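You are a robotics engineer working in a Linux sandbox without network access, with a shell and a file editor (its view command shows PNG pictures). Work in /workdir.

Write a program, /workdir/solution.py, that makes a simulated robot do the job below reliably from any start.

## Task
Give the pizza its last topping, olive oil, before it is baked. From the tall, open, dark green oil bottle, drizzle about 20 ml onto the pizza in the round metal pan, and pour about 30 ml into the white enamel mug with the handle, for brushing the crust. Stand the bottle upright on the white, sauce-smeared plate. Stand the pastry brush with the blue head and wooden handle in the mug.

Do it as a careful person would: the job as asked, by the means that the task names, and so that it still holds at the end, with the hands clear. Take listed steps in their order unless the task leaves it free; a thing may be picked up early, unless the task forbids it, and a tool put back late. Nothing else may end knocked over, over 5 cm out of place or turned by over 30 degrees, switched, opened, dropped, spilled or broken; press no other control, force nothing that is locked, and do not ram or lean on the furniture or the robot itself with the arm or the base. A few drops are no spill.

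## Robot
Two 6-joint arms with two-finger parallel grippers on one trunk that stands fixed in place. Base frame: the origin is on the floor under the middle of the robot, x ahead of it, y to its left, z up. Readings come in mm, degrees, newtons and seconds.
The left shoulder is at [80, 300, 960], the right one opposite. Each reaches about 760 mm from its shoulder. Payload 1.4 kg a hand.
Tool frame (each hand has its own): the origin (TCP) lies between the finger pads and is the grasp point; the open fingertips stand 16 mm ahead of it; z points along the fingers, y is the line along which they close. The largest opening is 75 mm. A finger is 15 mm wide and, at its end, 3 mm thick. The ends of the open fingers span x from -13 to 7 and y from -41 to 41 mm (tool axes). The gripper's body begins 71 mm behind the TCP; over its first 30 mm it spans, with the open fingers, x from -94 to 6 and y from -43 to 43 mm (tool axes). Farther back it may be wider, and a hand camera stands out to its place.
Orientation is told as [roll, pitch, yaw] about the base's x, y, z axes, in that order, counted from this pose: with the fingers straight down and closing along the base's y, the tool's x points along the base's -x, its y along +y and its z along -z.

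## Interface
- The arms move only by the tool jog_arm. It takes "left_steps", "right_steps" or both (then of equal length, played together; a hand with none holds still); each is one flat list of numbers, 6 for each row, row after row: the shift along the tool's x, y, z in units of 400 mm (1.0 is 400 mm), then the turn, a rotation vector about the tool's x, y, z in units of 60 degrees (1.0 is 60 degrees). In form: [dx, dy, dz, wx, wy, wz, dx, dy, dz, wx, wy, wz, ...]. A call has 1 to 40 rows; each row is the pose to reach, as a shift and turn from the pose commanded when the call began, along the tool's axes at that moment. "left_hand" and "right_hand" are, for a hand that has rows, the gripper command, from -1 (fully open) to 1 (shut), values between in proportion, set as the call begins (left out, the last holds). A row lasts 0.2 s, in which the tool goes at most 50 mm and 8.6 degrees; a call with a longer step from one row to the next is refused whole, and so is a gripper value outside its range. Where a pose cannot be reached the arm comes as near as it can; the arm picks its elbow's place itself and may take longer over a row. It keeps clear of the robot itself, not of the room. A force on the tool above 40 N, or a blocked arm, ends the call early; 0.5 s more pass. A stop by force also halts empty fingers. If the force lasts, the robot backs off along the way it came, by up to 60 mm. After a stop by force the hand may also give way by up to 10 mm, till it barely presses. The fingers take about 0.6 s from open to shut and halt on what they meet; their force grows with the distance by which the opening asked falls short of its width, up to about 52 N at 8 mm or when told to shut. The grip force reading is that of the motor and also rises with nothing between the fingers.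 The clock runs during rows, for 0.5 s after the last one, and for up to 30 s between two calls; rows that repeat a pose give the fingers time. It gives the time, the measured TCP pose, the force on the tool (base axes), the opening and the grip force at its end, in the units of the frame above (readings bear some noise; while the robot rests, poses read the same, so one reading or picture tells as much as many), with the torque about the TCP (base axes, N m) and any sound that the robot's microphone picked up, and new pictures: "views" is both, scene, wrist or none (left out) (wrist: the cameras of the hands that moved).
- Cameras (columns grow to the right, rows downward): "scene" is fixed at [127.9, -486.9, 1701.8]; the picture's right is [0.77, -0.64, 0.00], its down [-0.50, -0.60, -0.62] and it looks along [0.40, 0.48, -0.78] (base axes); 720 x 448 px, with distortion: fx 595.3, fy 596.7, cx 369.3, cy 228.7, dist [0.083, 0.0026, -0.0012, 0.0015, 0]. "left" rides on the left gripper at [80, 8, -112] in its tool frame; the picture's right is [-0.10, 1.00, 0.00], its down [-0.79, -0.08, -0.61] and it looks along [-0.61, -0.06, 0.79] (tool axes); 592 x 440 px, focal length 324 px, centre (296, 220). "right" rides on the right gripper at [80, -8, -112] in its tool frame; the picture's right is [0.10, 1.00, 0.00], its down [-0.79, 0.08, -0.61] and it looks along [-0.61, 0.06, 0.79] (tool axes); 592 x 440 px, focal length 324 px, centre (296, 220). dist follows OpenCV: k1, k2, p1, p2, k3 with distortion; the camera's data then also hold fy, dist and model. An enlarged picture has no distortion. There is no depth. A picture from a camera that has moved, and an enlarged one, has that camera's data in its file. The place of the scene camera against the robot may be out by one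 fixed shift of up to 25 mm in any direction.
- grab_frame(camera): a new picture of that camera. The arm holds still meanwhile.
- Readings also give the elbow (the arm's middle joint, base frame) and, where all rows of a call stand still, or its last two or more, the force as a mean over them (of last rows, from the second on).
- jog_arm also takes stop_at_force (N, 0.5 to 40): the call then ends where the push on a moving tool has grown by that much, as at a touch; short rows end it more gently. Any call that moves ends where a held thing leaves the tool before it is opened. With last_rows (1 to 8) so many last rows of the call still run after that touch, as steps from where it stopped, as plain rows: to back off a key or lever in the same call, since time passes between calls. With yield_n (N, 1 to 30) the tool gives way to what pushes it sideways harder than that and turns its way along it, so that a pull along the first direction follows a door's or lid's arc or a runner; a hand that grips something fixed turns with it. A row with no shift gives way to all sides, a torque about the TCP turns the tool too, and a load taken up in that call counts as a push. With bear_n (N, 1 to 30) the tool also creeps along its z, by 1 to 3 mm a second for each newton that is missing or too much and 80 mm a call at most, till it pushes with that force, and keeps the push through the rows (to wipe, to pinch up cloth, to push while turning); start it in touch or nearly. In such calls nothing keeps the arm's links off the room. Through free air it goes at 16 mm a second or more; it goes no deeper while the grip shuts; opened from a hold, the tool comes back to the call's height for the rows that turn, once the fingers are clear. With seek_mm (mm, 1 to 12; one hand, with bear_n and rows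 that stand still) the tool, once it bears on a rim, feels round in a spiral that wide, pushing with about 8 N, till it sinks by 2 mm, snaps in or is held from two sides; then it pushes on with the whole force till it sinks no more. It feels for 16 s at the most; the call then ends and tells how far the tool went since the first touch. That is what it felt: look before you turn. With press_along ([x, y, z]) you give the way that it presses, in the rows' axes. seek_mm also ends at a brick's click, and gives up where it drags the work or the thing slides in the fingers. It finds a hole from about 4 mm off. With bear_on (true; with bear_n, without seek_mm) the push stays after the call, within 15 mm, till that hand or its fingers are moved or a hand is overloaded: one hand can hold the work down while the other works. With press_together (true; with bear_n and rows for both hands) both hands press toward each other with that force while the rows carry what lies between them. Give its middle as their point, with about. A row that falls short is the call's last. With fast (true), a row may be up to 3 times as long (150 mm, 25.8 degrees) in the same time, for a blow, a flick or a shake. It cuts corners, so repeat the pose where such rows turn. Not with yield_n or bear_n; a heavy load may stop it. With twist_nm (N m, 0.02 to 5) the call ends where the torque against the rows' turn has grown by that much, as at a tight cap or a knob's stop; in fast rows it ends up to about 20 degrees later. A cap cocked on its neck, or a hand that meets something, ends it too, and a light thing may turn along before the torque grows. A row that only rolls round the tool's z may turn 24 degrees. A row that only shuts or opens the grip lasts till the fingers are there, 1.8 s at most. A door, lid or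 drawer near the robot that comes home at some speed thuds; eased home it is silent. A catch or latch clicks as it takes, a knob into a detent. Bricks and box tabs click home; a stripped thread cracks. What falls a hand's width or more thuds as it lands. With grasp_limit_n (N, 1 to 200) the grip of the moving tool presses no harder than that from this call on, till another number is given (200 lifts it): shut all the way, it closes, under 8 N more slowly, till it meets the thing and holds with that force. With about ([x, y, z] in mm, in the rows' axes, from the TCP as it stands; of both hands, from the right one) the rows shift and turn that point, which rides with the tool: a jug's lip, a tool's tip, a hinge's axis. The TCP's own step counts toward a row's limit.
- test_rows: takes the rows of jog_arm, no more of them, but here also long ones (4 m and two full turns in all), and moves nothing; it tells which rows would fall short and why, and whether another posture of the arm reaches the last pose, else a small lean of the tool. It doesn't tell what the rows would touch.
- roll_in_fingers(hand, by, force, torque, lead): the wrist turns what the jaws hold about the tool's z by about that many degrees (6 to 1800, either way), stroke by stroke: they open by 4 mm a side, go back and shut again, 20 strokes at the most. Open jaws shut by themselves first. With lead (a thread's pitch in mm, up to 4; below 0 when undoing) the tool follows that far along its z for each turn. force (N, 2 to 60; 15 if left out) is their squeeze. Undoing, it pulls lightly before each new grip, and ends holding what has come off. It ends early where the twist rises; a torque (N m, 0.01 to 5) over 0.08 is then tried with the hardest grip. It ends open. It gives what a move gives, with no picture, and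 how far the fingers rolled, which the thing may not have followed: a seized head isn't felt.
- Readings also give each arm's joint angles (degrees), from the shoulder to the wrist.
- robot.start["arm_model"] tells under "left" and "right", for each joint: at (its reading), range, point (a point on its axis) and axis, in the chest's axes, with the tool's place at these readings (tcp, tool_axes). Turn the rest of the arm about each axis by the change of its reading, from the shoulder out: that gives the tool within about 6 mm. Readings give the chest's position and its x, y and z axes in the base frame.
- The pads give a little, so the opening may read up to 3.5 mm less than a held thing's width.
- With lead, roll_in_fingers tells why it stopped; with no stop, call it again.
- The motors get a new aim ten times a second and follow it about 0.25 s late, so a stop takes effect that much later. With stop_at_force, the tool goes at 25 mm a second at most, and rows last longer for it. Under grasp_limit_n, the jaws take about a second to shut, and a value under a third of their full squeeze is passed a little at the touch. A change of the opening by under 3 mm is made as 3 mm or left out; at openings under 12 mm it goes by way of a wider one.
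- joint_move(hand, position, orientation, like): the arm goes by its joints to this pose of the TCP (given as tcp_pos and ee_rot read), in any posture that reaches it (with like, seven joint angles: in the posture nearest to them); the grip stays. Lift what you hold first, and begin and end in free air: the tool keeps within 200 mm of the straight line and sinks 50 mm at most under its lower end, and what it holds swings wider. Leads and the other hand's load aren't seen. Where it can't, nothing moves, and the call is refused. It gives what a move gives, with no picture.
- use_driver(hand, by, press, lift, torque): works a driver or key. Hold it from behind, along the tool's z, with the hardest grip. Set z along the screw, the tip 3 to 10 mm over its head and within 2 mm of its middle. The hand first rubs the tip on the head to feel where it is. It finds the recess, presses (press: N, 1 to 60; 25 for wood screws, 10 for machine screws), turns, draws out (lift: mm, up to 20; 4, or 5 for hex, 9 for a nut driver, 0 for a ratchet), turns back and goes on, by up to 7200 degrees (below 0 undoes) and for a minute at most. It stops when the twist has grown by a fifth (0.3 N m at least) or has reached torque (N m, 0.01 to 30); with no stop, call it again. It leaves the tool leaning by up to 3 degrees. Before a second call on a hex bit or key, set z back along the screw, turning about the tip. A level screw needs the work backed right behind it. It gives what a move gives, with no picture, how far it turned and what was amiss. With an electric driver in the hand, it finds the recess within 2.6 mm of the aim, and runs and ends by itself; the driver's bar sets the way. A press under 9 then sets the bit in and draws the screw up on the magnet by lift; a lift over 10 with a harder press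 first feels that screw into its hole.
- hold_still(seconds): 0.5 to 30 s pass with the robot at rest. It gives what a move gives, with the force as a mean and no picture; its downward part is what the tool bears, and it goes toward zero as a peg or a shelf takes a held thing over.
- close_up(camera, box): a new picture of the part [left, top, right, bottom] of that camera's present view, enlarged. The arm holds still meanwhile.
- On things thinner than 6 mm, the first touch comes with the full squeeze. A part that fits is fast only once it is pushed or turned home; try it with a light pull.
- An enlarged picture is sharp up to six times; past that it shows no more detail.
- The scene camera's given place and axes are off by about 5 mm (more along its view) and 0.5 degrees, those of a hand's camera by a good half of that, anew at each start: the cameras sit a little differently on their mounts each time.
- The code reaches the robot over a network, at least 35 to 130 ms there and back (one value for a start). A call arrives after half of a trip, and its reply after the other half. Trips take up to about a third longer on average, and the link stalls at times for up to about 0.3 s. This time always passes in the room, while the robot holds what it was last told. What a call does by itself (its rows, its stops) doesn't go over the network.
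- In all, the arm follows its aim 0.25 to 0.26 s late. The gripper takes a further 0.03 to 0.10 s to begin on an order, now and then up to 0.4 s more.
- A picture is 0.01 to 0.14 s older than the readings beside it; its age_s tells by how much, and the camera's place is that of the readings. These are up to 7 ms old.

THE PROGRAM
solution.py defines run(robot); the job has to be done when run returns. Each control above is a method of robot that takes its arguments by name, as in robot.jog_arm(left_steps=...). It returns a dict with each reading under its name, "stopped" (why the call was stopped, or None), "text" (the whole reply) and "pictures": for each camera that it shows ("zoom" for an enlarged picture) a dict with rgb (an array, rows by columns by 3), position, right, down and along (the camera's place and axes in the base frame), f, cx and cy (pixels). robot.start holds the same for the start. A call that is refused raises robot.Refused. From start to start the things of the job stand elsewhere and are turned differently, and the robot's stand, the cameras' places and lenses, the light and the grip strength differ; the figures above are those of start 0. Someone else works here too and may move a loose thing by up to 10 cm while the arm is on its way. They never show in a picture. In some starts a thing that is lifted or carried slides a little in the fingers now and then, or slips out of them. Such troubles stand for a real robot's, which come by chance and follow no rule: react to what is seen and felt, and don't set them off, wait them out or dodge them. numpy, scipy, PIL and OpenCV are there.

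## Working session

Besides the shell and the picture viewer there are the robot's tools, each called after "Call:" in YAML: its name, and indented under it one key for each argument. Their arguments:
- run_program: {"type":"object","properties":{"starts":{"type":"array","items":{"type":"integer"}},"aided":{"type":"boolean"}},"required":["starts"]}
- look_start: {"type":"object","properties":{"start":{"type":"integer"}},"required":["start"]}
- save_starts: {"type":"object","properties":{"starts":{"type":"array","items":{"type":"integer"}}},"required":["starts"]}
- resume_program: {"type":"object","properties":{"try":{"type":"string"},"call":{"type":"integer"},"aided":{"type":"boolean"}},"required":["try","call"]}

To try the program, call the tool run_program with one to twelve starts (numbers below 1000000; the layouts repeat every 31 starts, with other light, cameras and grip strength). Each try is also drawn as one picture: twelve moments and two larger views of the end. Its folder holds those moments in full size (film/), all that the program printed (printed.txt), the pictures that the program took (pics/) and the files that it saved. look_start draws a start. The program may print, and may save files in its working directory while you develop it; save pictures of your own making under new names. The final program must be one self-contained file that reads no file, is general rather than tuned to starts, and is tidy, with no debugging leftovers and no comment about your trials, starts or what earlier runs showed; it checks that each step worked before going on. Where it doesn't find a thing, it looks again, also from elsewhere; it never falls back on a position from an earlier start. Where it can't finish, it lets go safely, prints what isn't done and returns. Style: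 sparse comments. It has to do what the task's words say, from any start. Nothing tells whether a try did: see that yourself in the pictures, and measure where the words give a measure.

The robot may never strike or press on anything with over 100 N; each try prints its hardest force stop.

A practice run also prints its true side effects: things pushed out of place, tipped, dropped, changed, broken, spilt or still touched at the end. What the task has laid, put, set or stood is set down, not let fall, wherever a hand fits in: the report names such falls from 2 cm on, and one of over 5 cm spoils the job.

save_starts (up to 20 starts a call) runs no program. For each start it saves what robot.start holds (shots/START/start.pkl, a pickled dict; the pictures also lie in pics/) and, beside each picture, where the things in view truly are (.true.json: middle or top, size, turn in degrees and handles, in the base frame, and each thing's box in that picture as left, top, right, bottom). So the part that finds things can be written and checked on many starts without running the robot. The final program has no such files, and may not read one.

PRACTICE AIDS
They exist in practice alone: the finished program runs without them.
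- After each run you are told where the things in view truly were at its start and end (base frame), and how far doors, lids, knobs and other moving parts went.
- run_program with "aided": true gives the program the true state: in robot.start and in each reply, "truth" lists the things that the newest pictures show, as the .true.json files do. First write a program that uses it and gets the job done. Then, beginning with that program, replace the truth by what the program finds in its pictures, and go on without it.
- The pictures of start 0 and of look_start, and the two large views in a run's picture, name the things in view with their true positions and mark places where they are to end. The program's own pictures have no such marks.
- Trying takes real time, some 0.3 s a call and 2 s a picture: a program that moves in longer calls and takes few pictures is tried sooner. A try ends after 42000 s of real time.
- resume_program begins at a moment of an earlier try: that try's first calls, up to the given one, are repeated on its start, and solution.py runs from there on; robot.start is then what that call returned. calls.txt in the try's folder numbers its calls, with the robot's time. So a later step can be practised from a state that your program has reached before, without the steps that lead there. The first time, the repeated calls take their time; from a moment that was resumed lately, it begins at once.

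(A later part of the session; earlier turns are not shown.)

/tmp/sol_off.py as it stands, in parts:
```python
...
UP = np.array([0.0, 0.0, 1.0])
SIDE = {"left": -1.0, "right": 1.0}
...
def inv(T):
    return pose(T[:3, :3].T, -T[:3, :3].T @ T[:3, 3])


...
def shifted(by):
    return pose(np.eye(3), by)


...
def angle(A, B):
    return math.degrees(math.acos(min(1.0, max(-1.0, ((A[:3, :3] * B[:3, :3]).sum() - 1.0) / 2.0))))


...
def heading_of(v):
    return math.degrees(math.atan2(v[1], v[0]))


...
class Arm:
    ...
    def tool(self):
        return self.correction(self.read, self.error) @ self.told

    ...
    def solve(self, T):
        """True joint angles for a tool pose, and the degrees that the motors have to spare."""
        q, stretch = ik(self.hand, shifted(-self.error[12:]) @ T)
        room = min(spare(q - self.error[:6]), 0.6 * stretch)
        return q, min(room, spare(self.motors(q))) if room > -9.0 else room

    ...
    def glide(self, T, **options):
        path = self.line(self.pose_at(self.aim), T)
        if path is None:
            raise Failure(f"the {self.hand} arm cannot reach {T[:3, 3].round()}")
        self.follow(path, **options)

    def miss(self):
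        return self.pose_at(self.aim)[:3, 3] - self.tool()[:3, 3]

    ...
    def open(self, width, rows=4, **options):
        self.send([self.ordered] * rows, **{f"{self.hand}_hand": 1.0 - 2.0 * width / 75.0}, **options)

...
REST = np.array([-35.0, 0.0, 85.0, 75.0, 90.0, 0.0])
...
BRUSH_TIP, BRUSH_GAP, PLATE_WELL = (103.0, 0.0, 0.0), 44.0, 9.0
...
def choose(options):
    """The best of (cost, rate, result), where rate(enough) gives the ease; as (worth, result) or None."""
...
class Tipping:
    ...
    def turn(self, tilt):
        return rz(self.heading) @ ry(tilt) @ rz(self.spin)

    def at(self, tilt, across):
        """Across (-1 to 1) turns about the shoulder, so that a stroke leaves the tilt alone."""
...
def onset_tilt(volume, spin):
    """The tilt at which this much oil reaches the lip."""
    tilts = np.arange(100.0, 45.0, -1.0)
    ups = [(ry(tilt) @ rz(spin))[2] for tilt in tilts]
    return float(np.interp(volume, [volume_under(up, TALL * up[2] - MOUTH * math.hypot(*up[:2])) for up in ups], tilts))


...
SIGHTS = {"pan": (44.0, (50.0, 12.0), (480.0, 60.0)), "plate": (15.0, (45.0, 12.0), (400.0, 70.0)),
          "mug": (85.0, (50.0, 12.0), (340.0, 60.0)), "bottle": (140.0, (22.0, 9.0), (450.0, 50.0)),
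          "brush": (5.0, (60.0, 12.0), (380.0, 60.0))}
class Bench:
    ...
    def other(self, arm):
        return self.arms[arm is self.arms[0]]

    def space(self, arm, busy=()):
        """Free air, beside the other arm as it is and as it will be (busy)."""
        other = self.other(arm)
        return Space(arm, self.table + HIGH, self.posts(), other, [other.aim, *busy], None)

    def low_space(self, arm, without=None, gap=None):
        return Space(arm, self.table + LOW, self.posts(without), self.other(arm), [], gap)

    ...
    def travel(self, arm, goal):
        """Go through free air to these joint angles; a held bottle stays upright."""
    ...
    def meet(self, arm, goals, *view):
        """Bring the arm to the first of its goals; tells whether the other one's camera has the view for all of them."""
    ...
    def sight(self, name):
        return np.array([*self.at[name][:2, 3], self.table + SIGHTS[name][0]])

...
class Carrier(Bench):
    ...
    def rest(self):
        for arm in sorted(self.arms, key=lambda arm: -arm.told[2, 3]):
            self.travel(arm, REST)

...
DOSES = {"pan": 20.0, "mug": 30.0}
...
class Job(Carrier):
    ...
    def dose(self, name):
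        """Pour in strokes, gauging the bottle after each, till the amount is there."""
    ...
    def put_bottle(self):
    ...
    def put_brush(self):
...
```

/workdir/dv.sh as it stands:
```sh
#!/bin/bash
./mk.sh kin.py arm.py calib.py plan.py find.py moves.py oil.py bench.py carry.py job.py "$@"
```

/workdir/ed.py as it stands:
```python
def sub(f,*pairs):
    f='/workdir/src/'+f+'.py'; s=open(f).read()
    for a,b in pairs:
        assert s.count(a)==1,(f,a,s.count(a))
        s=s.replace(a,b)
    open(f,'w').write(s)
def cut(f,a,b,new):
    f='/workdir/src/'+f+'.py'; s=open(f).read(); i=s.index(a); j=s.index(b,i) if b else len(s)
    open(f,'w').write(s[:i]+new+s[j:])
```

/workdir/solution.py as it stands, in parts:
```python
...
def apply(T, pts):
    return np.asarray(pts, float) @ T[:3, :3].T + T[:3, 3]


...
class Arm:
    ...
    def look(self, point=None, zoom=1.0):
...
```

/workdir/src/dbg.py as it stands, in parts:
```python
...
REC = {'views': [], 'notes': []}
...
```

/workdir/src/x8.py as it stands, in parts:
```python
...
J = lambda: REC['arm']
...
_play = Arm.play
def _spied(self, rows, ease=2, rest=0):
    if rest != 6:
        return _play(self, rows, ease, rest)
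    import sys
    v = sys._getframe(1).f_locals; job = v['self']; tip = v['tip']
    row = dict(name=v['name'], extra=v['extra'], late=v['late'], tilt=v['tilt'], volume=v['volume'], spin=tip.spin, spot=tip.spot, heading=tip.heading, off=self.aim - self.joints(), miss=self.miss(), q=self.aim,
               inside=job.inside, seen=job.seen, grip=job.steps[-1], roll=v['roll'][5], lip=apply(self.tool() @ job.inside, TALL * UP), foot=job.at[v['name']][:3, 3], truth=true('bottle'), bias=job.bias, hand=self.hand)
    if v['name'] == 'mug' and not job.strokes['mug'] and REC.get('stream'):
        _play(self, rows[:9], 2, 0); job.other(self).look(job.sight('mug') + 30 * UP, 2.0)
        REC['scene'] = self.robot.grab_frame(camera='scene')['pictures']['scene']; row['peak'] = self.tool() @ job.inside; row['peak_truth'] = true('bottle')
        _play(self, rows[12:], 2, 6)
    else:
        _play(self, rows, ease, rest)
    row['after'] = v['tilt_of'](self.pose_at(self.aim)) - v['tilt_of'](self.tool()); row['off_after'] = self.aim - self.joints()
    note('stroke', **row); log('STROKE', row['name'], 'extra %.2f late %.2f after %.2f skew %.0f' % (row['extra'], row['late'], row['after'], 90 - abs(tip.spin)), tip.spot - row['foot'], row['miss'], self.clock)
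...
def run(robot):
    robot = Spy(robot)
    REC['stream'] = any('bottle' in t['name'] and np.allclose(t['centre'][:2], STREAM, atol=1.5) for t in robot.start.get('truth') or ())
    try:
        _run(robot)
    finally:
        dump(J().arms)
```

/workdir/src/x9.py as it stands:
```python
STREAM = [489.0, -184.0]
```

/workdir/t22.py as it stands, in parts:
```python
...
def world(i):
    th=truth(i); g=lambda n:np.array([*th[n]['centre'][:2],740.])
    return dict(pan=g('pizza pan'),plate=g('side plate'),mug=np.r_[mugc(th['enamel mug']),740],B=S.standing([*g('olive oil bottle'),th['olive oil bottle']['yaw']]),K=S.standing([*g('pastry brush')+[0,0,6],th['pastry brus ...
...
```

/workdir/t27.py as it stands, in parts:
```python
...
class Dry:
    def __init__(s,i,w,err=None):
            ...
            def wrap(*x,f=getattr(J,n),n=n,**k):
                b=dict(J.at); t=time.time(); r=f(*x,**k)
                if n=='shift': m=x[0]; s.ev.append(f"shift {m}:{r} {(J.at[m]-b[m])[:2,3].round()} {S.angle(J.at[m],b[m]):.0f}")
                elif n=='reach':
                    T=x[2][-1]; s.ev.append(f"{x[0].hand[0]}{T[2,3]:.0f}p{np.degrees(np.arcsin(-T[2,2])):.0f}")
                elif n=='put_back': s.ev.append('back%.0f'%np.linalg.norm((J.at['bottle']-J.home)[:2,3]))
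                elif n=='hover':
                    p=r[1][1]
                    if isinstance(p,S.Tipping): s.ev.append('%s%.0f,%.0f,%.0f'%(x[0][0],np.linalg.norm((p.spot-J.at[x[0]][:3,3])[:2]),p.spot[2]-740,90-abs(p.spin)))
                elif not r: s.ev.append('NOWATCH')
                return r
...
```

```bash
cd /workdir; python - <<'E'
from ed import sub,cut
cut('carry','        for depth in np.arange(8.0, 33.0, 6.0) if name == "brush" else ():','        arm.open(0.0, rows=6)','''        if name == "brush":
            self.touch_down(arm, self.at[name] @ steps[-1])
''')
sub('carry',('''    def pick(self''','''    @staticmethod
    def touch_down(arm, T):
        """Sink from this pose till the fingertips stand on the table, and again once they are nearly shut."""
        depths = iter(np.arange(8.0, 45.0, 6.0))
        for width in (BRUSH_GAP, 26.0):
            if width < arm.gap - 3.0:
                arm.open(width)
            for depth in depths:
                before = arm.tool()[2, 3]
                arm.glide(shifted(-depth * UP) @ T, speed=0.2, ease=2)
                if before - arm.tool()[2, 3] < 2.0 and arm.miss()[2] < -9.0:
                    break

    def pick(self'''),
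('''            if not self.meet(arm, [arm.solve(T)[0] for T in poses], self.sight(name), *SIGHTS[name][1:], (sides, 40.0)):
''','''            goals = [arm.solve(T)[0] for T in poses]
            if not any(self.meet(arm, goals, self.sight(name), *view) for view in (
                    (*SIGHTS[name][1:], (sides, 40.0)), ((45.0, 14.0), (480.0, 90.0), None))):
'''))
sub('moves',("abs(lean) / 150.0 + abs(roll) / 50.0","abs(lean) / 180.0 + abs(roll) / 35.0"))
sub('job',("(0.0, -15.0, 15.0, -30.0, -42.0), (0.0, -14.0, 14.0)","(0.0, -15.0, 15.0, -30.0, -42.0), (0.0, -10.0, 10.0)"),
 ("range(-45, 46, 15), range(-30, 31, 15)","range(-60, 61, 10), range(-16, 17, 8)"))
E
(timeout 570 python t27.py 0 $(seq 0 15) > /tmp/a.txt 2>&1 & timeout 570 python t27.py 0 $(seq 16 30) > /tmp/b.txt 2>&1; wait); cat /tmp/a.txt /tmp/b.txt | cut -c1-220
```

```text
0 ok r135p20 p0,160,0 p50,160,0 p0,160,0 m0,160,15 m0,160,15 m0,160,15 l11p80 gap 39 sim 357 cpu 9
1 ok r135p20 p70,160,0 p70,160,0 p70,160,0 m0,160,8 m0,160,8 m0,160,8 NOWATCH l11p69 shift brush:True [-90.   0.] 30 l11p80 gap 36 sim 395 cpu 44
2 ok r135p16 p25,160,0 p50,160,0 p25,160,0 m0,160,8 m0,160,8 m0,160,8 l10p90 gap 31 sim 389 cpu 48
3 ok r135p23 p0,160,0 p50,160,0 p0,160,0 m0,160,15 m0,160,8 m0,160,8 l12p72 gap 36 sim 362 cpu 9
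4 ok r135p20 p0,160,0 p50,160,0 p0,160,0 m0,160,15 m0,160,15 m0,160,15 l10p70 shift brush:True [-60.   0.] 30 l10p90 gap 27 sim 391 cpu 18
5 ok r135p23 p25,160,0 p50,160,0 p25,160,0 m0,160,15 m0,160,15 m0,160,15 l10p70 shift brush:True [-60. -30.] 30 l10p90 gap 42 sim 401 cpu 17
6 ok r135p20 p0,160,0 p50,160,0 p0,160,0 m0,160,15 m0,160,15 m0,160,15 l10p70 shift brush:True [-60. -30.] 90 l10p90 gap 38 sim 410 cpu 16
7 ok r135p20 p0,160,0 p50,160,0 p0,160,0 m0,160,15 m0,160,15 m0,160,15 l11p69 shift brush:True [-30.   0.] 60 l11p80 gap 41 sim 388 cpu 14
8 ok r135p12 p25,160,0 p50,160,0 p25,160,0 m0,160,8 m0,160,8 m0,160,8 l10p75 gap 41 sim 353 cpu 12
9 ok r135p23 p45,160,0 p50,160,0 p0,160,0 m0,160,15 m0,160,15 m0,160,15 l10p75 gap 40 sim 335 cpu 10
10 ok r135p20 p20,160,0 p50,160,0 p0,160,0 m0,160,15 m0,160,15 m0,160,15 l11p80 gap 35 sim 334 cpu 16
11 ok r135p20 p25,160,0 p50,160,0 p25,160,0 m0,160,15 m0,160,15 m0,160,15 l10p80 shift brush:True [-30.   0.] 90 l10p90 gap 40 sim 413 cpu 11
12 ok r135p20 p0,160,0 p50,160,0 p0,160,0 m0,160,15 m0,160,15 m0,160,15 l10p90 gap 35 sim 392 cpu 9
13 ok r135p16 p25,160,0 p50,160,0 p25,160,0 m0,160,8 m0,160,8 m0,160,8 l10p80 shift brush:True [0. 0.] 60 l10p90 gap 42 sim 426 cpu 41
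14 ok r135p20 p0,160,0 p50,160,0 p0,160,0 m0,160,15 m0,160,15 m0,160,15 l10p75 gap 43 sim 359 cpu 8
15 ok r135p20 p20,160,0 p50,160,0 p0,160,0 m0,160,8 m0,160,8 m0,160,8 l10p90 gap 36 sim 366 cpu 8
16 ok r135p20 p50,160,0 p50,160,0 p50,160,0 m0,160,8 m0,160,8 m0,160,8 l10p60 shift brush:True [-120.    0.] 60 l11p80 gap 38 sim 392 cpu 15
17 ok r135p20 p0,160,0 p50,160,0 p0,160,0 m0,160,15 m0,160,15 m0,160,15 l10p70 shift brush:True [-90.   0.] 60 l10p90 gap 28 sim 411 cpu 17
18 ok NOWATCH NOWATCH r135p20 p20,160,0 p50,160,0 p0,160,0 m0,160,15 m0,160,15 m0,160,15 l10p90 gap 40 sim 358 cpu 18
19 ok r135p20 p0,160,0 p50,160,0 p0,160,0 m0,160,8 m0,160,8 m0,160,8 l10p70 shift brush:True [-60.   0.] 90 l10p90 gap 43 sim 404 cpu 14
20 ok r255p55 shift bottle:True [0. 0.] 22 r135p20 p0,160,0 p50,160,0 p0,160,0 m0,160,8 m0,160,8 m0,160,8 l10p90 gap 36 sim 390 cpu 9
21 ok r135p20 p0,160,0 p50,160,0 p0,160,0 m0,160,8 m0,160,8 m0,160,8 l10p90 gap 36 sim 380 cpu 9
22 ok r135p20 p45,160,0 p50,160,0 p0,160,0 m0,160,15 m0,160,15 m0,160,15 l10p90 gap 36 sim 349 cpu 8
23 ok r135p16 p50,160,0 p50,160,0 p50,160,0 m0,160,8 m0,160,8 m0,160,8 l10p90 gap 28 sim 368 cpu 35
24 ok l135p20 p45,160,0 p50,160,8 p0,160,0 m0,140,30 m0,140,30 m0,140,30 l10p90 gap 33 sim 382 cpu 18
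25 ok r135p20 p25,160,0 p50,160,0 p25,160,0 m0,160,8 m0,160,8 m0,160,8 l10p80 shift brush:True [-30.   0.] 60 l10p90 gap 46 sim 425 cpu 14
26 FAIL no free way for the right arm l135p23 p45,160,8 p50,160,15 p20,160,8 m0,160,15 m0,160,15 m0,160,15 shift brush:False [0. 0.] 0 gap 35 sim 374 cpu 69
27 ok r135p20 p45,160,0 p50,160,0 p0,160,0 m0,160,15 m0,160,15 m0,160,15 l12p72 gap 41 sim 352 cpu 11
28 ok r135p20 p25,160,0 p50,160,0 p25,160,0 m0,160,8 m0,160,8 m0,160,8 l10p75 gap 35 sim 355 cpu 8
29 ok r255p55 shift bottle:True [0. 0.] 22 r135p23 p45,160,0 p50,160,0 p0,160,0 m0,160,15 m0,160,15 m0,160,15 l10p90 gap 27 sim 400 cpu 10
30 FAIL no view of the mug r135p20 p50,160,0 p50,160,0 p50,160,0 NOWATCH NOWATCH NOWATCH NOWATCH gap 63 sim 168 cpu 24
```

```bash
cd /workdir; cat > t52.py <<'E'
from t27 import *
S.print=lambda *a:None
i=int(sys.argv[1]); w=world(i); print({k:(v[:2,3] if v.ndim==2 else v[:2]).round() for k,v in w.items()},S.heading_of(w['K'][:,0]))
D=Dry(i,w); J=D.J
vp=S.viewpoints
def vp2(space,target,rise,far,headings=None,hidden=(),seed=0):
    t=time.time(); n=0
    for q in vp(space,target,rise,far,headings,hidden,seed):
        n+=1
        if time.time()-t>1: print('   vp',space.arm.hand,n,q,'t%.1f'%(time.time()-t))
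        yield q
    print('   vp end',space.arm.hand,n,target,'t%.1f'%(time.time()-t))
S.viewpoints=vp2
ch=S.choose
def ch2(o):
    r=ch(o)
    if r and isinstance(r[1],S.Tipping) and J.holder: print('tip',round(r[0],2),r[1].spot,r[1].heading,r[1].spin,J.holder.solve(r[1].at(85,1)@S.inv(J.inside))[0])
    return r
S.choose=ch2
try:
    J.dose('pan'); J.dose('mug'); J.put_bottle(); J.put_brush(); J.rest()
except S.Failure as e: traceback.print_exc(limit=-4); print([a.aim for a in J.arms])
print(*D.ev)
E
python t52.py 30 2>&1 | cut -c1-200; python t52.py 2 | cut -c1-200;  python t52.py 26 2>&1 | tail -22 | cut -c1-200
```

```text
Traceback (most recent call last):
  File "/tmp/sol_off.py", line 1688, in dose
    self.stroke(name, extra_tilt(share * wanted) + self.bias)
    ~~~~~~~~~~~^^^^^^^^^^^^^^^^^^^^^^^^^^^^^^^^^^^^^^^^^^^^^^
  File "/tmp/sol_off.py", line 1655, in stroke
    planned, (_, tip) = self.hover(name, plan)
                        ~~~~~~~~~~^^^^^^^^^^^^
  File "/workdir/t27.py", line 36, in wrap
    b=dict(J.at); t=time.time(); r=f(*x,**k)
                                   ~^^^^^^^^
  File "/tmp/sol_off.py", line 1502, in hover
    raise Failure(f"no view of the {name}")
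sol.Failure: no view of the mug
{'pan': array([741.,  57.]), 'plate': array([ 776., -297.]), 'mug': array([463.,  45.]), 'B': array([ 479., -221.]), 'K': array([566., 359.])} -40.0
tip 0.52 [696.7  33.8 900. ] 93.66483506664973 -90.0 [ 34.1  74.6  58.7 -40.9 134.7 -83.6]
tip 0.84 [696.7  33.8 900. ] 93.66483506664973 -90.0 [ 34.   74.5  58.8 -40.8 134.7 -83.6]
tip 0.67 [696.7  33.8 900. ] 93.66483506664973 -90.0 [ 34.   74.4  58.8 -40.8 134.7 -83.6]
tip 0.63 [463.2  44.9 900. ] -73.45365102771615 82.0 [ 54.8  47.6 109.3 -57.2 108.5  91.1]
   vp end left 0 [463.2  44.9 825. ] t4.0
   vp end left 0 [463.2  44.9 825. ] t4.2
   vp end left 0 [463.2  44.9 825. ] t3.6
   vp end left 0 [463.2  44.9 825. ] t3.7
[array([-35.,   0.,  85.,  75.,  90.,   0.]), array([ 64.9,  44.5,  61.3,  17.5, 141.5,  27.2])]
r135p20 p50,160,0 p50,160,0 p50,160,0 NOWATCH NOWATCH NOWATCH NOWATCH
{'pan': array([691., 107.]), 'plate': array([ 808., -238.]), 'mug': array([429.,   1.]), 'B': array([ 477., -150.]), 'K': array([509., 426.])} 59.99999999999999
tip 0.58 [670.   93.4 900. ] -45.177663303633395 90.0 [ 41.6  75.1  58.  -41.6  65.3  84.6]
   vp left 1 [   8.8  -34.2  151.6  -19.4   40.5 -101. ] t15.0
tip 0.82 [649.   79.9 900. ] -45.177663303633395 90.0 [ 41.9  69.2  70.9 -48.6  65.5  84.6]
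   vp left 1 [  15.3  -40.5  149.1   -9.9   51.6 -101.1] t18.4
tip 0.74 [670.   93.4 900. ] 110.8223366963666 -90.0 [ 35.1  75.   58.1 -41.6 114.7 -84.6]
tip 0.68 [429.2   1.2 900. ] 165.2105535876236 -82.0 [ 19.9  44.8 114.6 -57.7  50.7 -94.9]
tip 0.69 [429.2   1.2 900. ] 165.2105535876236 -82.0 [ 19.8  44.6 114.6 -57.5  50.7 -94.9]
tip 0.69 [429.2   1.2 900. ] 165.2105535876236 -82.0 [ 19.8  44.5 114.6 -57.4  50.7 -94.9]
   vp left 1 [ 21.2  62.2  40.5  14.9  60.1 -87. ] t1.1
r135p16 p25,160,0 p50,160,0 p25,160,0 m0,160,8 m0,160,8 m0,160,8 l10p90
   vp right 1 [ 14.3  26.5  58.2  68.5  53.3 -97.3] t2.5
tip 0.69 [490.7 474.9 900. ] -31.894502544361842 82.0 [-23.8  32.8 138.1 -59.4 153.9 -69. ]
   vp right 1 [ 72.7  21.8 123.  -38.4 106.6 -92.9] t1.7
tip 0.57 [402.7 439.2 900. ] -31.894502544361842 75.0 [-24.   13.7 157.9 -45.4 152.7 -58.1]
   vp right 1 [ 71.6  18.2 116.  -11.  108.6 -89.3] t2.9
tip 0.62 [467.5 465.5 900. ] -31.894502544361842 82.0 [-23.7  30.  144.2 -62.3 154.4 -68.5]
   vp right 1 [ 73.3  22.  122.6 -38.2 107.6 -92.6] t2.2
tip 0.57 [374.5 132.1 900. ] -82.09314391805708 75.0 [ 37.5  11.3 160.8 -45.3 153.1 -57.4]
tip 0.57 [374.5 132.1 900. ] -82.09314391805708 75.0 [ 37.5  10.9 160.8 -44.9 153.1 -57.5]
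tip 0.57 [374.5 132.1 900. ] -82.09314391805708 75.0 [ 37.5  10.7 160.8 -44.6 153.1 -57.5]
   vp right 1 [ 18.8  62.5  50.9   2.3  45.4 -90.9] t1.4
   vp right 2 [ 71.9  50.1  81.1 -40.3 152.6  95.9] t4.7
   vp right 3 [ 72.1  64.6  55.4 -30.7 160.9  94. ] t4.7
   vp right 4 [ 71.2  63.1  56.2 -21.7 158.8 101.8] t4.7
   vp right 5 [ 69.9  47.2  84.  -24.1 149.9 108.8] t8.6
   vp right 6 [ 72.6  49.5  85.7 -44.5 155.2  94.5] t8.7
   vp right 7 [ 69.5  56.6  71.2 -28.  151.4 103.2] t8.9
   vp right 8 [ 73.5  43.2  92.9 -45.3 150.7  95.8] t12.8
   vp right 9 [ 70.8  56.2  77.3 -49.  154.4  89.1] t12.9
   vp right 10 [ 74.4  56.2  73.8 -29.6 157.1 103.2] t12.9
[array([ 36.2,  14.2,  80.1,  54.1, 129.6,  47.1]), array([ 74.4,  56.2,  73.8, -29.6, 157.1, 103.2])]
l135p23 p45,160,8 p50,160,15 p20,160,8 m0,160,15 m0,160,15 m0,160,15 shift brush:False [0. 0.] 0
```

```bash
cd /workdir; python - <<'E'
from ed import sub,cut
sub('moves',('''def tipping_options(space, name, foot, inside, onset, wish=0.0):
    """Ways to pour onto the pizza or into the mug, best with the lip this far short of its middle."""''',
'''def tipping_options(space, name, foot, inside, onset, wish=0.0, like=None):
    """Ways to pour onto the pizza or into the mug: best toward the other arm, like an earlier way, and wish mm short of the middle."""'''),
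('''        yield abs(short - wish) / 300.0 + (height - 125.0) / 250.0 + skew / 60.0 + abs(turn) / 1000.0, rate, tip
''','''        cost = abs(short - wish) / 300.0 + (height - 125.0) / 250.0 + skew / 60.0 + abs(turn) / 1000.0 + 0.3 * (side * SIDE[hand] > 0.0)
        yield cost + (min(0.3, angle(tip.turn(90.0), like.turn(90.0)) / 40.0) if like else 0.0), rate, tip
'''))
sub('bench',('''    def travel(self, arm, goal):''','''    def travel(self, arm, goal, make_room=True):'''),
('''        if path is None and not len(other.held) and abs(other.aim - REST).max() > 1.0 and goal is not REST:
            self.travel(other, REST)
''','''        if path is None and make_room and not len(other.held):
            self.travel(other, REST, False)
'''))
sub('job',('''            best = choose(tipping_options(self.low_space(arm), name, self.at[name][:3, 3], self.inside, onset_tilt(volume, 90.0), line))
''','''            best = choose(tipping_options(self.low_space(arm), name, self.at[name][:3, 3], self.inside,
                                          onset_tilt(volume, 90.0), line, self.tips.get(name)))
'''),
('''        by, tilt = self.at''','''        self.tips[name] = tip
        by, tilt = self.at'''),
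("self.strokes = {name: [] for name in DOSES}","self.strokes, self.tips = {name: [] for name in DOSES}, {}"),
("if np.linalg.norm(slide) > 3.0 or abs(turn) > 1.5:","if np.linalg.norm(slide) > 2.0 or abs(turn) > 0.6:"))
E
sed -i "s/s.ev.append('%s%.0f,%.0f,%.0f'%(x\[0\]\[0\],np.linalg.norm((p.spot-J.at\[x\[0\]\]\[:3,3\])\[:2\]),p.spot\[2\]-740,90-abs(p.spin)))/s.ev.append('%s%.0f,%.0f,%.0f'%(x[0][0],np.linalg.norm((p.spot-J.at[x[0]][:3,3])[:2]),p.heading,p.spin))/" t27.py
cat > all27.sh <<'E'
#!/bin/bash
(timeout 570 python t27.py $1 $(seq 0 2 30) > /tmp/a.txt 2>&1 & timeout 570 python t27.py $1 $(seq 1 2 29) > /tmp/b.txt 2>&1; wait); cat /tmp/a.txt /tmp/b.txt | cut -c1-${2:-220}
E
chmod +x all27.sh; ./all27.sh 0
```

```text
0 ok r135p20 p0,95,-90 p50,95,-90 p0,95,-90 m0,103,-75 m0,103,-75 m0,103,-75 l11p80 gap 39 sim 359 cpu 7
2 ok r135p16 p25,111,-90 p50,111,-90 p25,111,-90 m0,165,-82 m0,165,-82 m0,165,-82 l10p90 gap 41 sim 375 cpu 6
4 ok r135p20 p0,95,-90 p50,95,-90 p0,95,-90 m0,104,-75 m0,104,-75 m0,104,-75 l10p70 shift brush:True [-60.   0.] 30 l10p90 gap 27 sim 392 cpu 14
6 ok r135p20 p0,95,-90 p50,95,-90 p0,95,-90 m0,102,-75 m0,102,-75 m0,102,-75 l10p70 shift brush:True [-60. -30.] 90 l10p90 gap 38 sim 411 cpu 13
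8 ok r135p12 p25,94,-90 p50,94,-90 p25,94,-90 m0,140,-82 m0,140,-82 m0,140,-82 l10p75 gap 41 sim 355 cpu 9
10 ok r135p20 p20,89,-90 p50,89,-90 p0,89,-90 m0,109,-75 m0,109,-75 m0,109,-75 l11p80 gap 35 sim 345 cpu 7
12 ok r135p20 p0,95,-90 p50,95,-90 p0,95,-90 m0,89,-75 m0,89,-75 m0,89,-75 l10p90 gap 35 sim 394 cpu 9
14 ok r135p20 p0,95,-90 p50,95,-90 p0,95,-90 m0,102,-75 m0,102,-75 m0,102,-75 l10p75 gap 43 sim 359 cpu 7
16 ok r135p20 p50,94,-90 p50,94,-90 p50,94,-90 m0,134,-82 m0,134,-82 m0,134,-82 l10p60 shift brush:True [-120.    0.] 60 l11p80 gap 38 sim 392 cpu 13
18 ok NOWATCH NOWATCH r135p20 p20,92,-90 p50,92,-90 p0,92,-90 m0,105,-75 m0,105,-75 m0,105,-75 l10p90 gap 40 sim 361 cpu 20
20 ok r255p55 shift bottle:True [0. 0.] 22 r135p20 p0,95,-90 p50,95,-90 p0,95,-90 m0,166,-82 m0,166,-82 m0,166,-82 l10p90 gap 36 sim 397 cpu 9
22 ok r135p20 p45,106,-90 p25,106,-90 p0,106,-90 m0,92,-75 m0,92,-75 m0,92,-75 l10p90 gap 36 sim 350 cpu 9
24 ok l135p20 p45,-108,90 p20,-108,90 p20,-108,90 m0,-68,60 m0,-68,60 m0,-68,60 l10p90 gap 33 sim 377 cpu 8
26 ok l135p23 p45,-32,82 p20,-32,82 p20,-32,82 m0,-82,75 m0,-82,75 m0,-82,75 shift brush:False [0. 0.] 0 l11p80 gap 35 sim 446 cpu 50
28 ok r135p20 p25,99,-90 p50,99,-90 p25,99,-90 m0,120,-82 m0,120,-82 m0,120,-82 l10p75 gap 35 sim 346 cpu 5
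30 ok r135p20 p50,94,-90 p50,94,-90 p50,94,-90 m0,107,-82 m0,107,-82 m0,107,-82 l10p90 gap 37 sim 373 cpu 8
1 ok r135p20 p70,97,-90 p70,97,-90 p70,97,-90 m0,132,-82 m0,132,-82 m0,132,-82 l11p69 shift brush:True [-90.   0.] 30 l11p80 gap 36 sim 384 cpu 16
3 ok r135p23 p0,95,-90 p50,95,-90 p0,95,-90 m0,143,-75 m0,143,-75 m0,143,-75 l12p72 gap 36 sim 361 cpu 7
5 ok r135p23 p25,90,-90 p50,90,-90 p25,90,-90 m0,135,-75 m0,135,-75 m0,135,-75 l10p70 shift brush:True [-60. -30.] 30 l10p90 gap 42 sim 403 cpu 15
7 ok r135p20 p0,95,-90 p50,95,-90 p0,95,-90 m0,123,-75 m0,123,-75 m0,123,-75 l11p69 shift brush:True [-30.   0.] 60 l11p80 gap 41 sim 389 cpu 14
9 ok r135p23 p45,98,-90 p50,98,-90 p0,98,-90 m0,141,-75 m0,141,-75 m0,141,-75 l10p75 gap 40 sim 338 cpu 10
11 ok r135p20 p25,99,-90 p50,99,-90 p25,99,-90 m0,108,-75 m0,108,-75 m0,108,-75 l10p80 shift brush:True [-30.   0.] 90 l10p90 gap 40 sim 414 cpu 11
13 ok r135p16 p25,94,-90 p50,94,-90 p25,94,-90 m0,151,-82 m0,151,-82 m0,151,-82 l10p80 shift brush:True [0. 0.] 60 l10p90 gap 44 sim 425 cpu 11
15 ok r135p20 p20,101,-90 p50,101,-90 p0,101,-90 m0,159,-82 m0,159,-82 m0,159,-82 l10p90 gap 36 sim 369 cpu 8
17 ok r135p20 p0,95,-90 p50,95,-90 p0,95,-90 m0,104,-75 m0,104,-75 m0,104,-75 l10p70 shift brush:True [-90.   0.] 60 l10p90 gap 28 sim 413 cpu 11
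19 ok r135p20 p0,95,-90 p50,95,-90 p0,95,-90 m0,103,-82 m0,103,-82 m0,103,-82 l10p70 shift brush:True [-60.   0.] 90 l10p90 gap 43 sim 405 cpu 13
21 ok r135p20 p0,95,-90 p50,95,-90 p0,95,-90 m0,167,-82 m0,167,-82 m0,167,-82 l10p90 gap 36 sim 381 cpu 9
23 ok r135p16 p50,97,-90 p50,97,-90 p50,97,-90 m0,136,-82 m0,136,-82 m0,136,-82 l10p90 gap 28 sim 358 cpu 7
25 ok r135p20 p25,99,-90 p50,99,-90 p25,99,-90 m0,109,-82 m0,109,-82 m0,109,-82 l10p80 shift brush:True [-30.   0.] 60 l10p90 gap 46 sim 411 cpu 10
27 ok r135p20 p45,106,-90 p25,106,-90 p0,106,-90 m0,97,-75 m0,97,-75 m0,97,-75 l12p72 gap 41 sim 353 cpu 11
29 ok r255p55 shift bottle:True [0. 0.] 22 r135p23 p45,98,-90 p50,98,-90 p0,98,-90 m0,91,-75 m0,91,-75 m0,91,-75 l10p90 gap 27 sim 402 cpu 12
```

```bash
cd /workdir; python - <<'E'
from ed import sub,cut
cut('x8',"    if v['name'] == 'mug' and not job.strokes['mug'] and REC.get('stream'):","    row['after']",'''    if EXPERIMENT:
        first, last, roll, late = v['first'], v['last'], v['roll'], v['late']; row['pre'] = []; at = -9.0
        for to, n in ((late - 3.4, 5), (late - 2.3, 2)):
            _play(self, first + np.outer(np.linspace(at, to, n + 1)[1:], roll), 2, 1); at = to
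            w = self.look(); e = job.other(self).look(apply(self.tool() @ job.inside, 255 * UP), 2.5)
            row['pre'].append(dict(own=w.n, eye=e.n, to=to, tool=self.tool(), tilt=v['tilt_of'](self.tool())))
        time = np.arange(0.2, 2.9, 0.2); turns = np.interp(time, [0.0, 0.6, 1.6, 2.4], [at, late, late, -9.0])
        _play(self, first + np.outer(turns, roll) + np.outer(time / time[-1], last - first), 2, 6)
    else:
        _play(self, rows, ease, rest)
''')
cut('x8',"    REC['stream'] =","    try:\n        _run","")
open('/workdir/src/x9.py','w').write("\nEXPERIMENT = True\n")
E
./dv.sh dbg.py x9.py x8.py; python -c "import ast;ast.parse(open('/workdir/solution.py').read())"
```

```text
1904 ../solution.py
```

Call:
run_program:
  starts: [0,5,20,24,26,2]
  aided: true

```text
start 0: the program ran to its end; ended at 525 s after 228 calls; force stops 0; side effects: none; picture: runs/015_start0/film.png
truly, at the start (base frame, mm): olive oil bottle middle [521.0, -288.0, 884.0], turned -53.0 degrees; pizza pan middle [691.0, 57.0, 763.0], turned 90.0 degrees; enamel mug middle [405.0, -54.0, 780.0], turned -98.0 degrees; side plate middle [682.0, -250.0, 750.0], turned -179.0 degrees; pastry brush middle [547.0, 371.0, 746.0], turned -113.0 degrees; mug top [407.0, -39.0, 744.0], turned -98.0 degrees; large glass bowl middle [440.0, 580.0, 779.0], turned 90.0 degrees; garlic slice middle [546.0, 111.0, 755.0], turned 90.0 degrees; green pepper strip middle [596.0, 165.0, 761.0], turned 90.0 degrees; red pepper strip middle [587.0, 139.0, 756.0], turned 90.0 degrees; red pepper strip middle [557.0, 92.0, 756.0], turned 90.0 degrees; green pepper strip middle [580.0, 86.0, 759.0], turned 90.0 degrees; green pepper strip middle [553.0, 46.0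, 757.0], turned 90.0 degrees
truly, at the end (base frame, mm): olive oil bottle middle [688.0, -259.0, 890.0], turned -85.0 degrees; pizza pan middle [691.0, 57.0, 763.0], turned 90.0 degrees; enamel mug middle [405.0, -54.0, 780.0], turned -98.0 degrees; side plate middle [682.0, -250.0, 750.0], turned -179.0 degrees; pastry brush middle [408.0, -77.0, 826.0], turned 93.0 degrees; large glass bowl middle [440.0, 580.0, 779.0], turned 90.0 degrees; green pepper strip middle [405.0, 772.0, 776.0], turned 91.0 degrees; green pepper strip middle [436.0, 784.0, 784.0], turned 90.0 degrees; green pepper strip middle [414.0, 784.0, 778.0], turned 90.0 degrees; red pepper strip middle [428.0, 796.0, 787.0], turned 89.0 degrees
pan: 19.2 ml of oil
mug: 30.5 ml of oil
Done.

start 5: the program ran to its end; ended at 589 s after 266 calls; force stops 0; side effects: none; picture: runs/015_start5/film.png
truly, at the start (base frame, mm): olive oil bottle middle [448.0, -247.0, 884.0], turned -178.0 degrees; pizza pan middle [741.0, 7.0, 763.0], turned 90.0 degrees; enamel mug middle [420.0, 82.0, 780.0], turned 92.0 degrees; side plate middle [733.0, -322.0, 750.0], turned -24.0 degrees; pastry brush middle [591.0, 334.0, 746.0], turned -132.0 degrees
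truly, at the end (base frame, mm): olive oil bottle middle [736.0, -320.0, 890.0], turned -180.0 degrees; pizza pan middle [741.0, 7.0, 763.0], turned 90.0 degrees; enamel mug middle [419.0, 82.0, 780.0], turned 92.0 degrees; side plate middle [733.0, -322.0, 750.0], turned -24.0 degrees; pastry brush middle [439.0, 100.0, 826.0], turned -120.0 degrees; large glass bowl middle [490.0, 530.0, 779.0], turned 90.0 degrees; green pepper strip middle [486.0, 734.0, 784.0], turned 90.0 degrees; red pepper strip middle [478.0, 746.0, 787.0], turned 89.0 degrees; green pepper strip middle [467.0, 760.0, 783.0], turned 89.0 degrees; red pepper strip middle [460.0, 773.0, 784.0], turned 89.0 degrees
pan: 21.4 ml of oil
mug: 28.6 ml of oil
Done.

start 20: the program ran to its end; ended at 616 s after 273 calls; force stops 0; side effects: none; picture: runs/015_start20/film.png
truly, at the start (base frame, mm): olive oil bottle middle [402.0, -282.0, 884.0], turned 74.0 degrees; pizza pan middle [691.0, 57.0, 763.0], turned 90.0 degrees; enamel mug middle [403.0, 117.0, 780.0], turned 16.0 degrees; side plate middle [686.0, -261.0, 750.0], turned 0.0 degrees; pastry brush middle [487.0, 338.0, 746.0], turned 28.0 degrees; garlic slice middle [546.0, 111.0, 755.0], turned 90.0 degrees; green pepper strip middle [553.0, 46.0, 757.0], turned 90.0 degrees; red pepper strip middle [557.0, 93.0, 756.0], turned 90.0 degrees; green pepper strip middle [580.0, 86.0, 759.0], turned 90.0 degrees; green pepper strip middle [566.0, 3.0, 757.0], turned 90.0 degrees; red pepper strip middle [587.0, 140.0, 756.0], turned 90.0 degrees; red pepper strip middle [592.0, 113.0, 756.0], turned 90.0 degrees; onion sliver middle [567.0, -49.0, 767.0], turned 90.0 degrees; red pepper strip middle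 [589.0, 44.0, 757.0], turned 90.0 degrees; green pepper strip middle [596.0, 92.0, 756.0], turned 90.0 degrees; green pepper strip middle [596.0, 165.0, 761.0], turned 90.0 degrees
truly, at the end (base frame, mm): olive oil bottle middle [685.0, -256.0, 890.0], turned 5.0 degrees; pizza pan middle [691.0, 57.0, 763.0], turned 90.0 degrees; enamel mug middle [403.0, 117.0, 780.0], turned 17.0 degrees; side plate middle [686.0, -261.0, 750.0], turned 0.0 degrees; pastry brush middle [385.0, 75.0, 826.0], turned 83.0 degrees; large glass bowl middle [440.0, 580.0, 779.0], turned 90.0 degrees
pan: 20.9 ml of oil
mug: 38.7 ml of oil
Trouble: the left arm was halted: stopped in row 6 (left hand): the held thing left the tool; the commanded pose is now the measured one
Done.

start 24: the program ran to its end; ended at 1038 s after 405 calls; force stops 0; side effects: none; picture: runs/015_start24/film.png
truly, at the start (base frame, mm): olive oil bottle middle [308.0, -178.0, 884.0], turned 102.0 degrees; pizza pan middle [641.0, 107.0, 763.0], turned 90.0 degrees; enamel mug middle [338.0, 185.0, 780.0], turned 63.0 degrees; side plate middle [553.0, -238.0, 750.0], turned 161.0 degrees; pastry brush middle [505.0, 421.0, 746.0], turned 78.0 degrees; mug top [331.0, 172.0, 744.0], turned 63.0 degrees; rolling pin middle [700.0, -410.0, 761.0], turned 180.0 degrees; onion sliver middle [517.0, 1.0, 767.0], turned 90.0 degrees; garlic slice middle [496.0, 161.0, 755.0], turned 90.0 degrees; red pepper strip middle [583.0, -20.0, 756.0], turned 90.0 degrees; red pepper strip middle [507.0, 142.0, 756.0], turned 90.0 degrees; green pepper strip middle [503.0, 96.0, 757.0], turned 90.0 degrees; red pepper strip middle [554.0, 14.0, 756.0], turned 90.0 degrees; green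 pepper strip middle [530.0, 136.0, 759.0], turned 90.0 degrees; red pepper strip middle [537.0, 189.0, 756.0], turned 90.0 degrees; red pepper strip middle [542.0, 163.0, 756.0], turned 90.0 degrees
truly, at the end (base frame, mm): olive oil bottle middle [295.0, -192.0, 884.0], turned 103.0 degrees; pizza pan middle [641.0, 107.0, 763.0], turned 90.0 degrees; enamel mug middle [338.0, 185.0, 780.0], turned 63.0 degrees; side plate middle [553.0, -238.0, 750.0], turned 161.0 degrees; pastry brush middle [505.0, 421.0, 746.0], turned 78.0 degrees; large glass bowl middle [390.0, 630.0, 779.0], turned 90.0 degrees; small glass bowl middle [610.0, 610.0, 764.0], turned 90.0 degrees
pan: 19.1 ml of oil
Trouble: the left arm was halted: a pose is out of reach
Trouble: the left arm was halted: a pose is out of reach
Trouble: the left arm was halted: a pose is out of reach
Trouble: the left arm was halted: a pose is out of reach
Trouble: the left arm was halted: a pose is out of reach
Trouble: the left arm was halted: a pose is out of reach
Trouble: the left arm was halted: a pose is out of reach
Not done: pour oil into the mug; stand the bottle on the plate; stand the brush in the mug

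start 26: the program ran to its end; ended at 882 s after 352 calls; force stops 0; side effects: none; picture: runs/015_start26/film.png
truly, at the start (base frame, mm): olive oil bottle middle [507.0, 62.0, 884.0], turned 116.0 degrees; pizza pan middle [449.0, 458.0, 763.0], turned 135.0 degrees; enamel mug middle [382.0, 118.0, 780.0], turned -62.0 degrees; side plate middle [727.0, 245.0, 750.0], turned 64.0 degrees; pastry brush middle [258.0, 585.0, 746.0], turned -129.0 degrees; garlic slice middle [308.0, 394.0, 755.0], turned 135.0 degrees; red pepper strip middle [329.0, 389.0, 756.0], turned 135.0 degrees; garlic slice middle [298.0, 447.0, 755.0], turned 135.0 degrees; red pepper strip middle [317.0, 443.0, 756.0], turned 135.0 degrees; green pepper strip middle [350.0, 400.0, 759.0], turned 135.0 degrees; green pepper strip middle [305.0, 467.0, 761.0], turned 135.0 degrees; green pepper strip middle [358.0, 352.0, 757.0], turned 135.0 degrees; red pepper strip middle [339.0, 427.0, 756.0], turned 135.0 degrees; green pepper strip middle [356.0, 416.0, 756.0], turned 135.0 degrees; green pepper strip middle [381.0, 414.0, 760.0], turned 135.0 degrees; green pepper strip middle [354.0, 460.0, 758.0], turned 135.0 degrees
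truly, at the end (base frame, mm): olive oil bottle middle [727.0, 245.0, 890.0], turned 84.0 degrees; pizza pan middle [449.0, 458.0, 763.0], turned 135.0 degrees; enamel mug middle [382.0, 118.0, 780.0], turned -62.0 degrees; side plate middle [727.0, 245.0, 750.0], turned 64.0 degrees; pastry brush middle [376.0, 89.0, 836.0], turned 91.0 degrees; green pepper strip middle [305.0, 467.0, 761.0], turned 135.0 degrees; green pepper strip middle [335.0, 486.0, 758.0], turned 135.0 degrees; red pepper strip middle [317.0, 443.0, 756.0], turned 135.0 degrees; green pepper strip middle [354.0, 460.0, 758.0], turned 135.0 degrees; red pepper strip middle [329.0, 512.0, 757.0], turned 135.0 degrees; green pepper strip middle [350.0, 400.0, 759.0], turned 135.0 degrees; onion sliver middle [331.0, 535.0, 756.0], turned 135.0 degrees; green pepper strip middle [356.0, 416.0, 756.0], turned 135.0 degrees; green pepper strip middle [381.0, 505.0, 759.0], turned 135.0 degrees; green pepper strip middle [381.0, 414.0, 760.0], turned 135.0 degrees; garlic slice middle [308.0, 394.0, 755.0], turned 135.0 degrees
pan: 18.9 ml of oil
mug: 33.1 ml of oil
Trouble: the left arm was halted: stopped in row 7 (left hand): the held thing left the tool; the commanded pose is now the measured one
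Done.

start 2: the program ran to its end; ended at 803 s after 398 calls; force stops 0; side effects: none; picture: runs/015_start2/film.png
truly, at the start (base frame, mm): olive oil bottle middle [477.0, -150.0, 884.0], turned 15.0 degrees; pizza pan middle [691.0, 107.0, 763.0], turned 90.0 degrees; enamel mug middle [432.0, 17.0, 780.0], turned 80.0 degrees; side plate middle [808.0, -238.0, 750.0], turned -99.0 degrees; pastry brush middle [509.0, 426.0, 746.0], turned 60.0 degrees; mug top [429.0, 2.0, 744.0], turned 80.0 degrees; green pepper strip middle [553.0, 96.0, 757.0], turned 90.0 degrees; red pepper strip middle [557.0, 142.0, 756.0], turned 90.0 degrees; green pepper strip middle [566.0, 52.0, 757.0], turned 90.0 degrees; green pepper strip middle [580.0, 136.0, 759.0], turned 90.0 degrees; red pepper strip middle [589.0, 93.0, 757.0], turned 90.0 degrees; red pepper strip middle [587.0, 189.0, 756.0], turned 90.0 degrees; green pepper strip middle [596.0, 142.0, 756.0], turned 90.0 degrees; green pepper strip middle [601.0, 66.0, 757.0], turned 90.0 degrees; green pepper strip middle [612.0, 123.0, 760.0], turned 90.0 degrees; green pepper strip middle [596.0, 215.0, 761.0], turned 90.0 degrees
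truly, at the end (base frame, mm): olive oil bottle middle [804.0, -237.0, 890.0], turned 6.0 degrees; pizza pan middle [691.0, 107.0, 763.0], turned 90.0 degrees; enamel mug middle [432.0, 17.0, 780.0], turned 80.0 degrees; side plate middle [808.0, -238.0, 750.0], turned -99.0 degrees; pastry brush middle [509.0, 426.0, 746.0], turned 60.0 degrees; large glass bowl middle [440.0, 630.0, 779.0], turned 90.0 degrees
pan: 24.1 ml of oil
mug: 33.8 ml of oil
Trouble: could not take the brush
Trouble: could not take the brush
Trouble: could not take the brush
Trouble: could not take the brush
Trouble: could not take the brush
Trouble: could not take the brush
Trouble: could not take the brush
Not done: stand the brush in the mug
```

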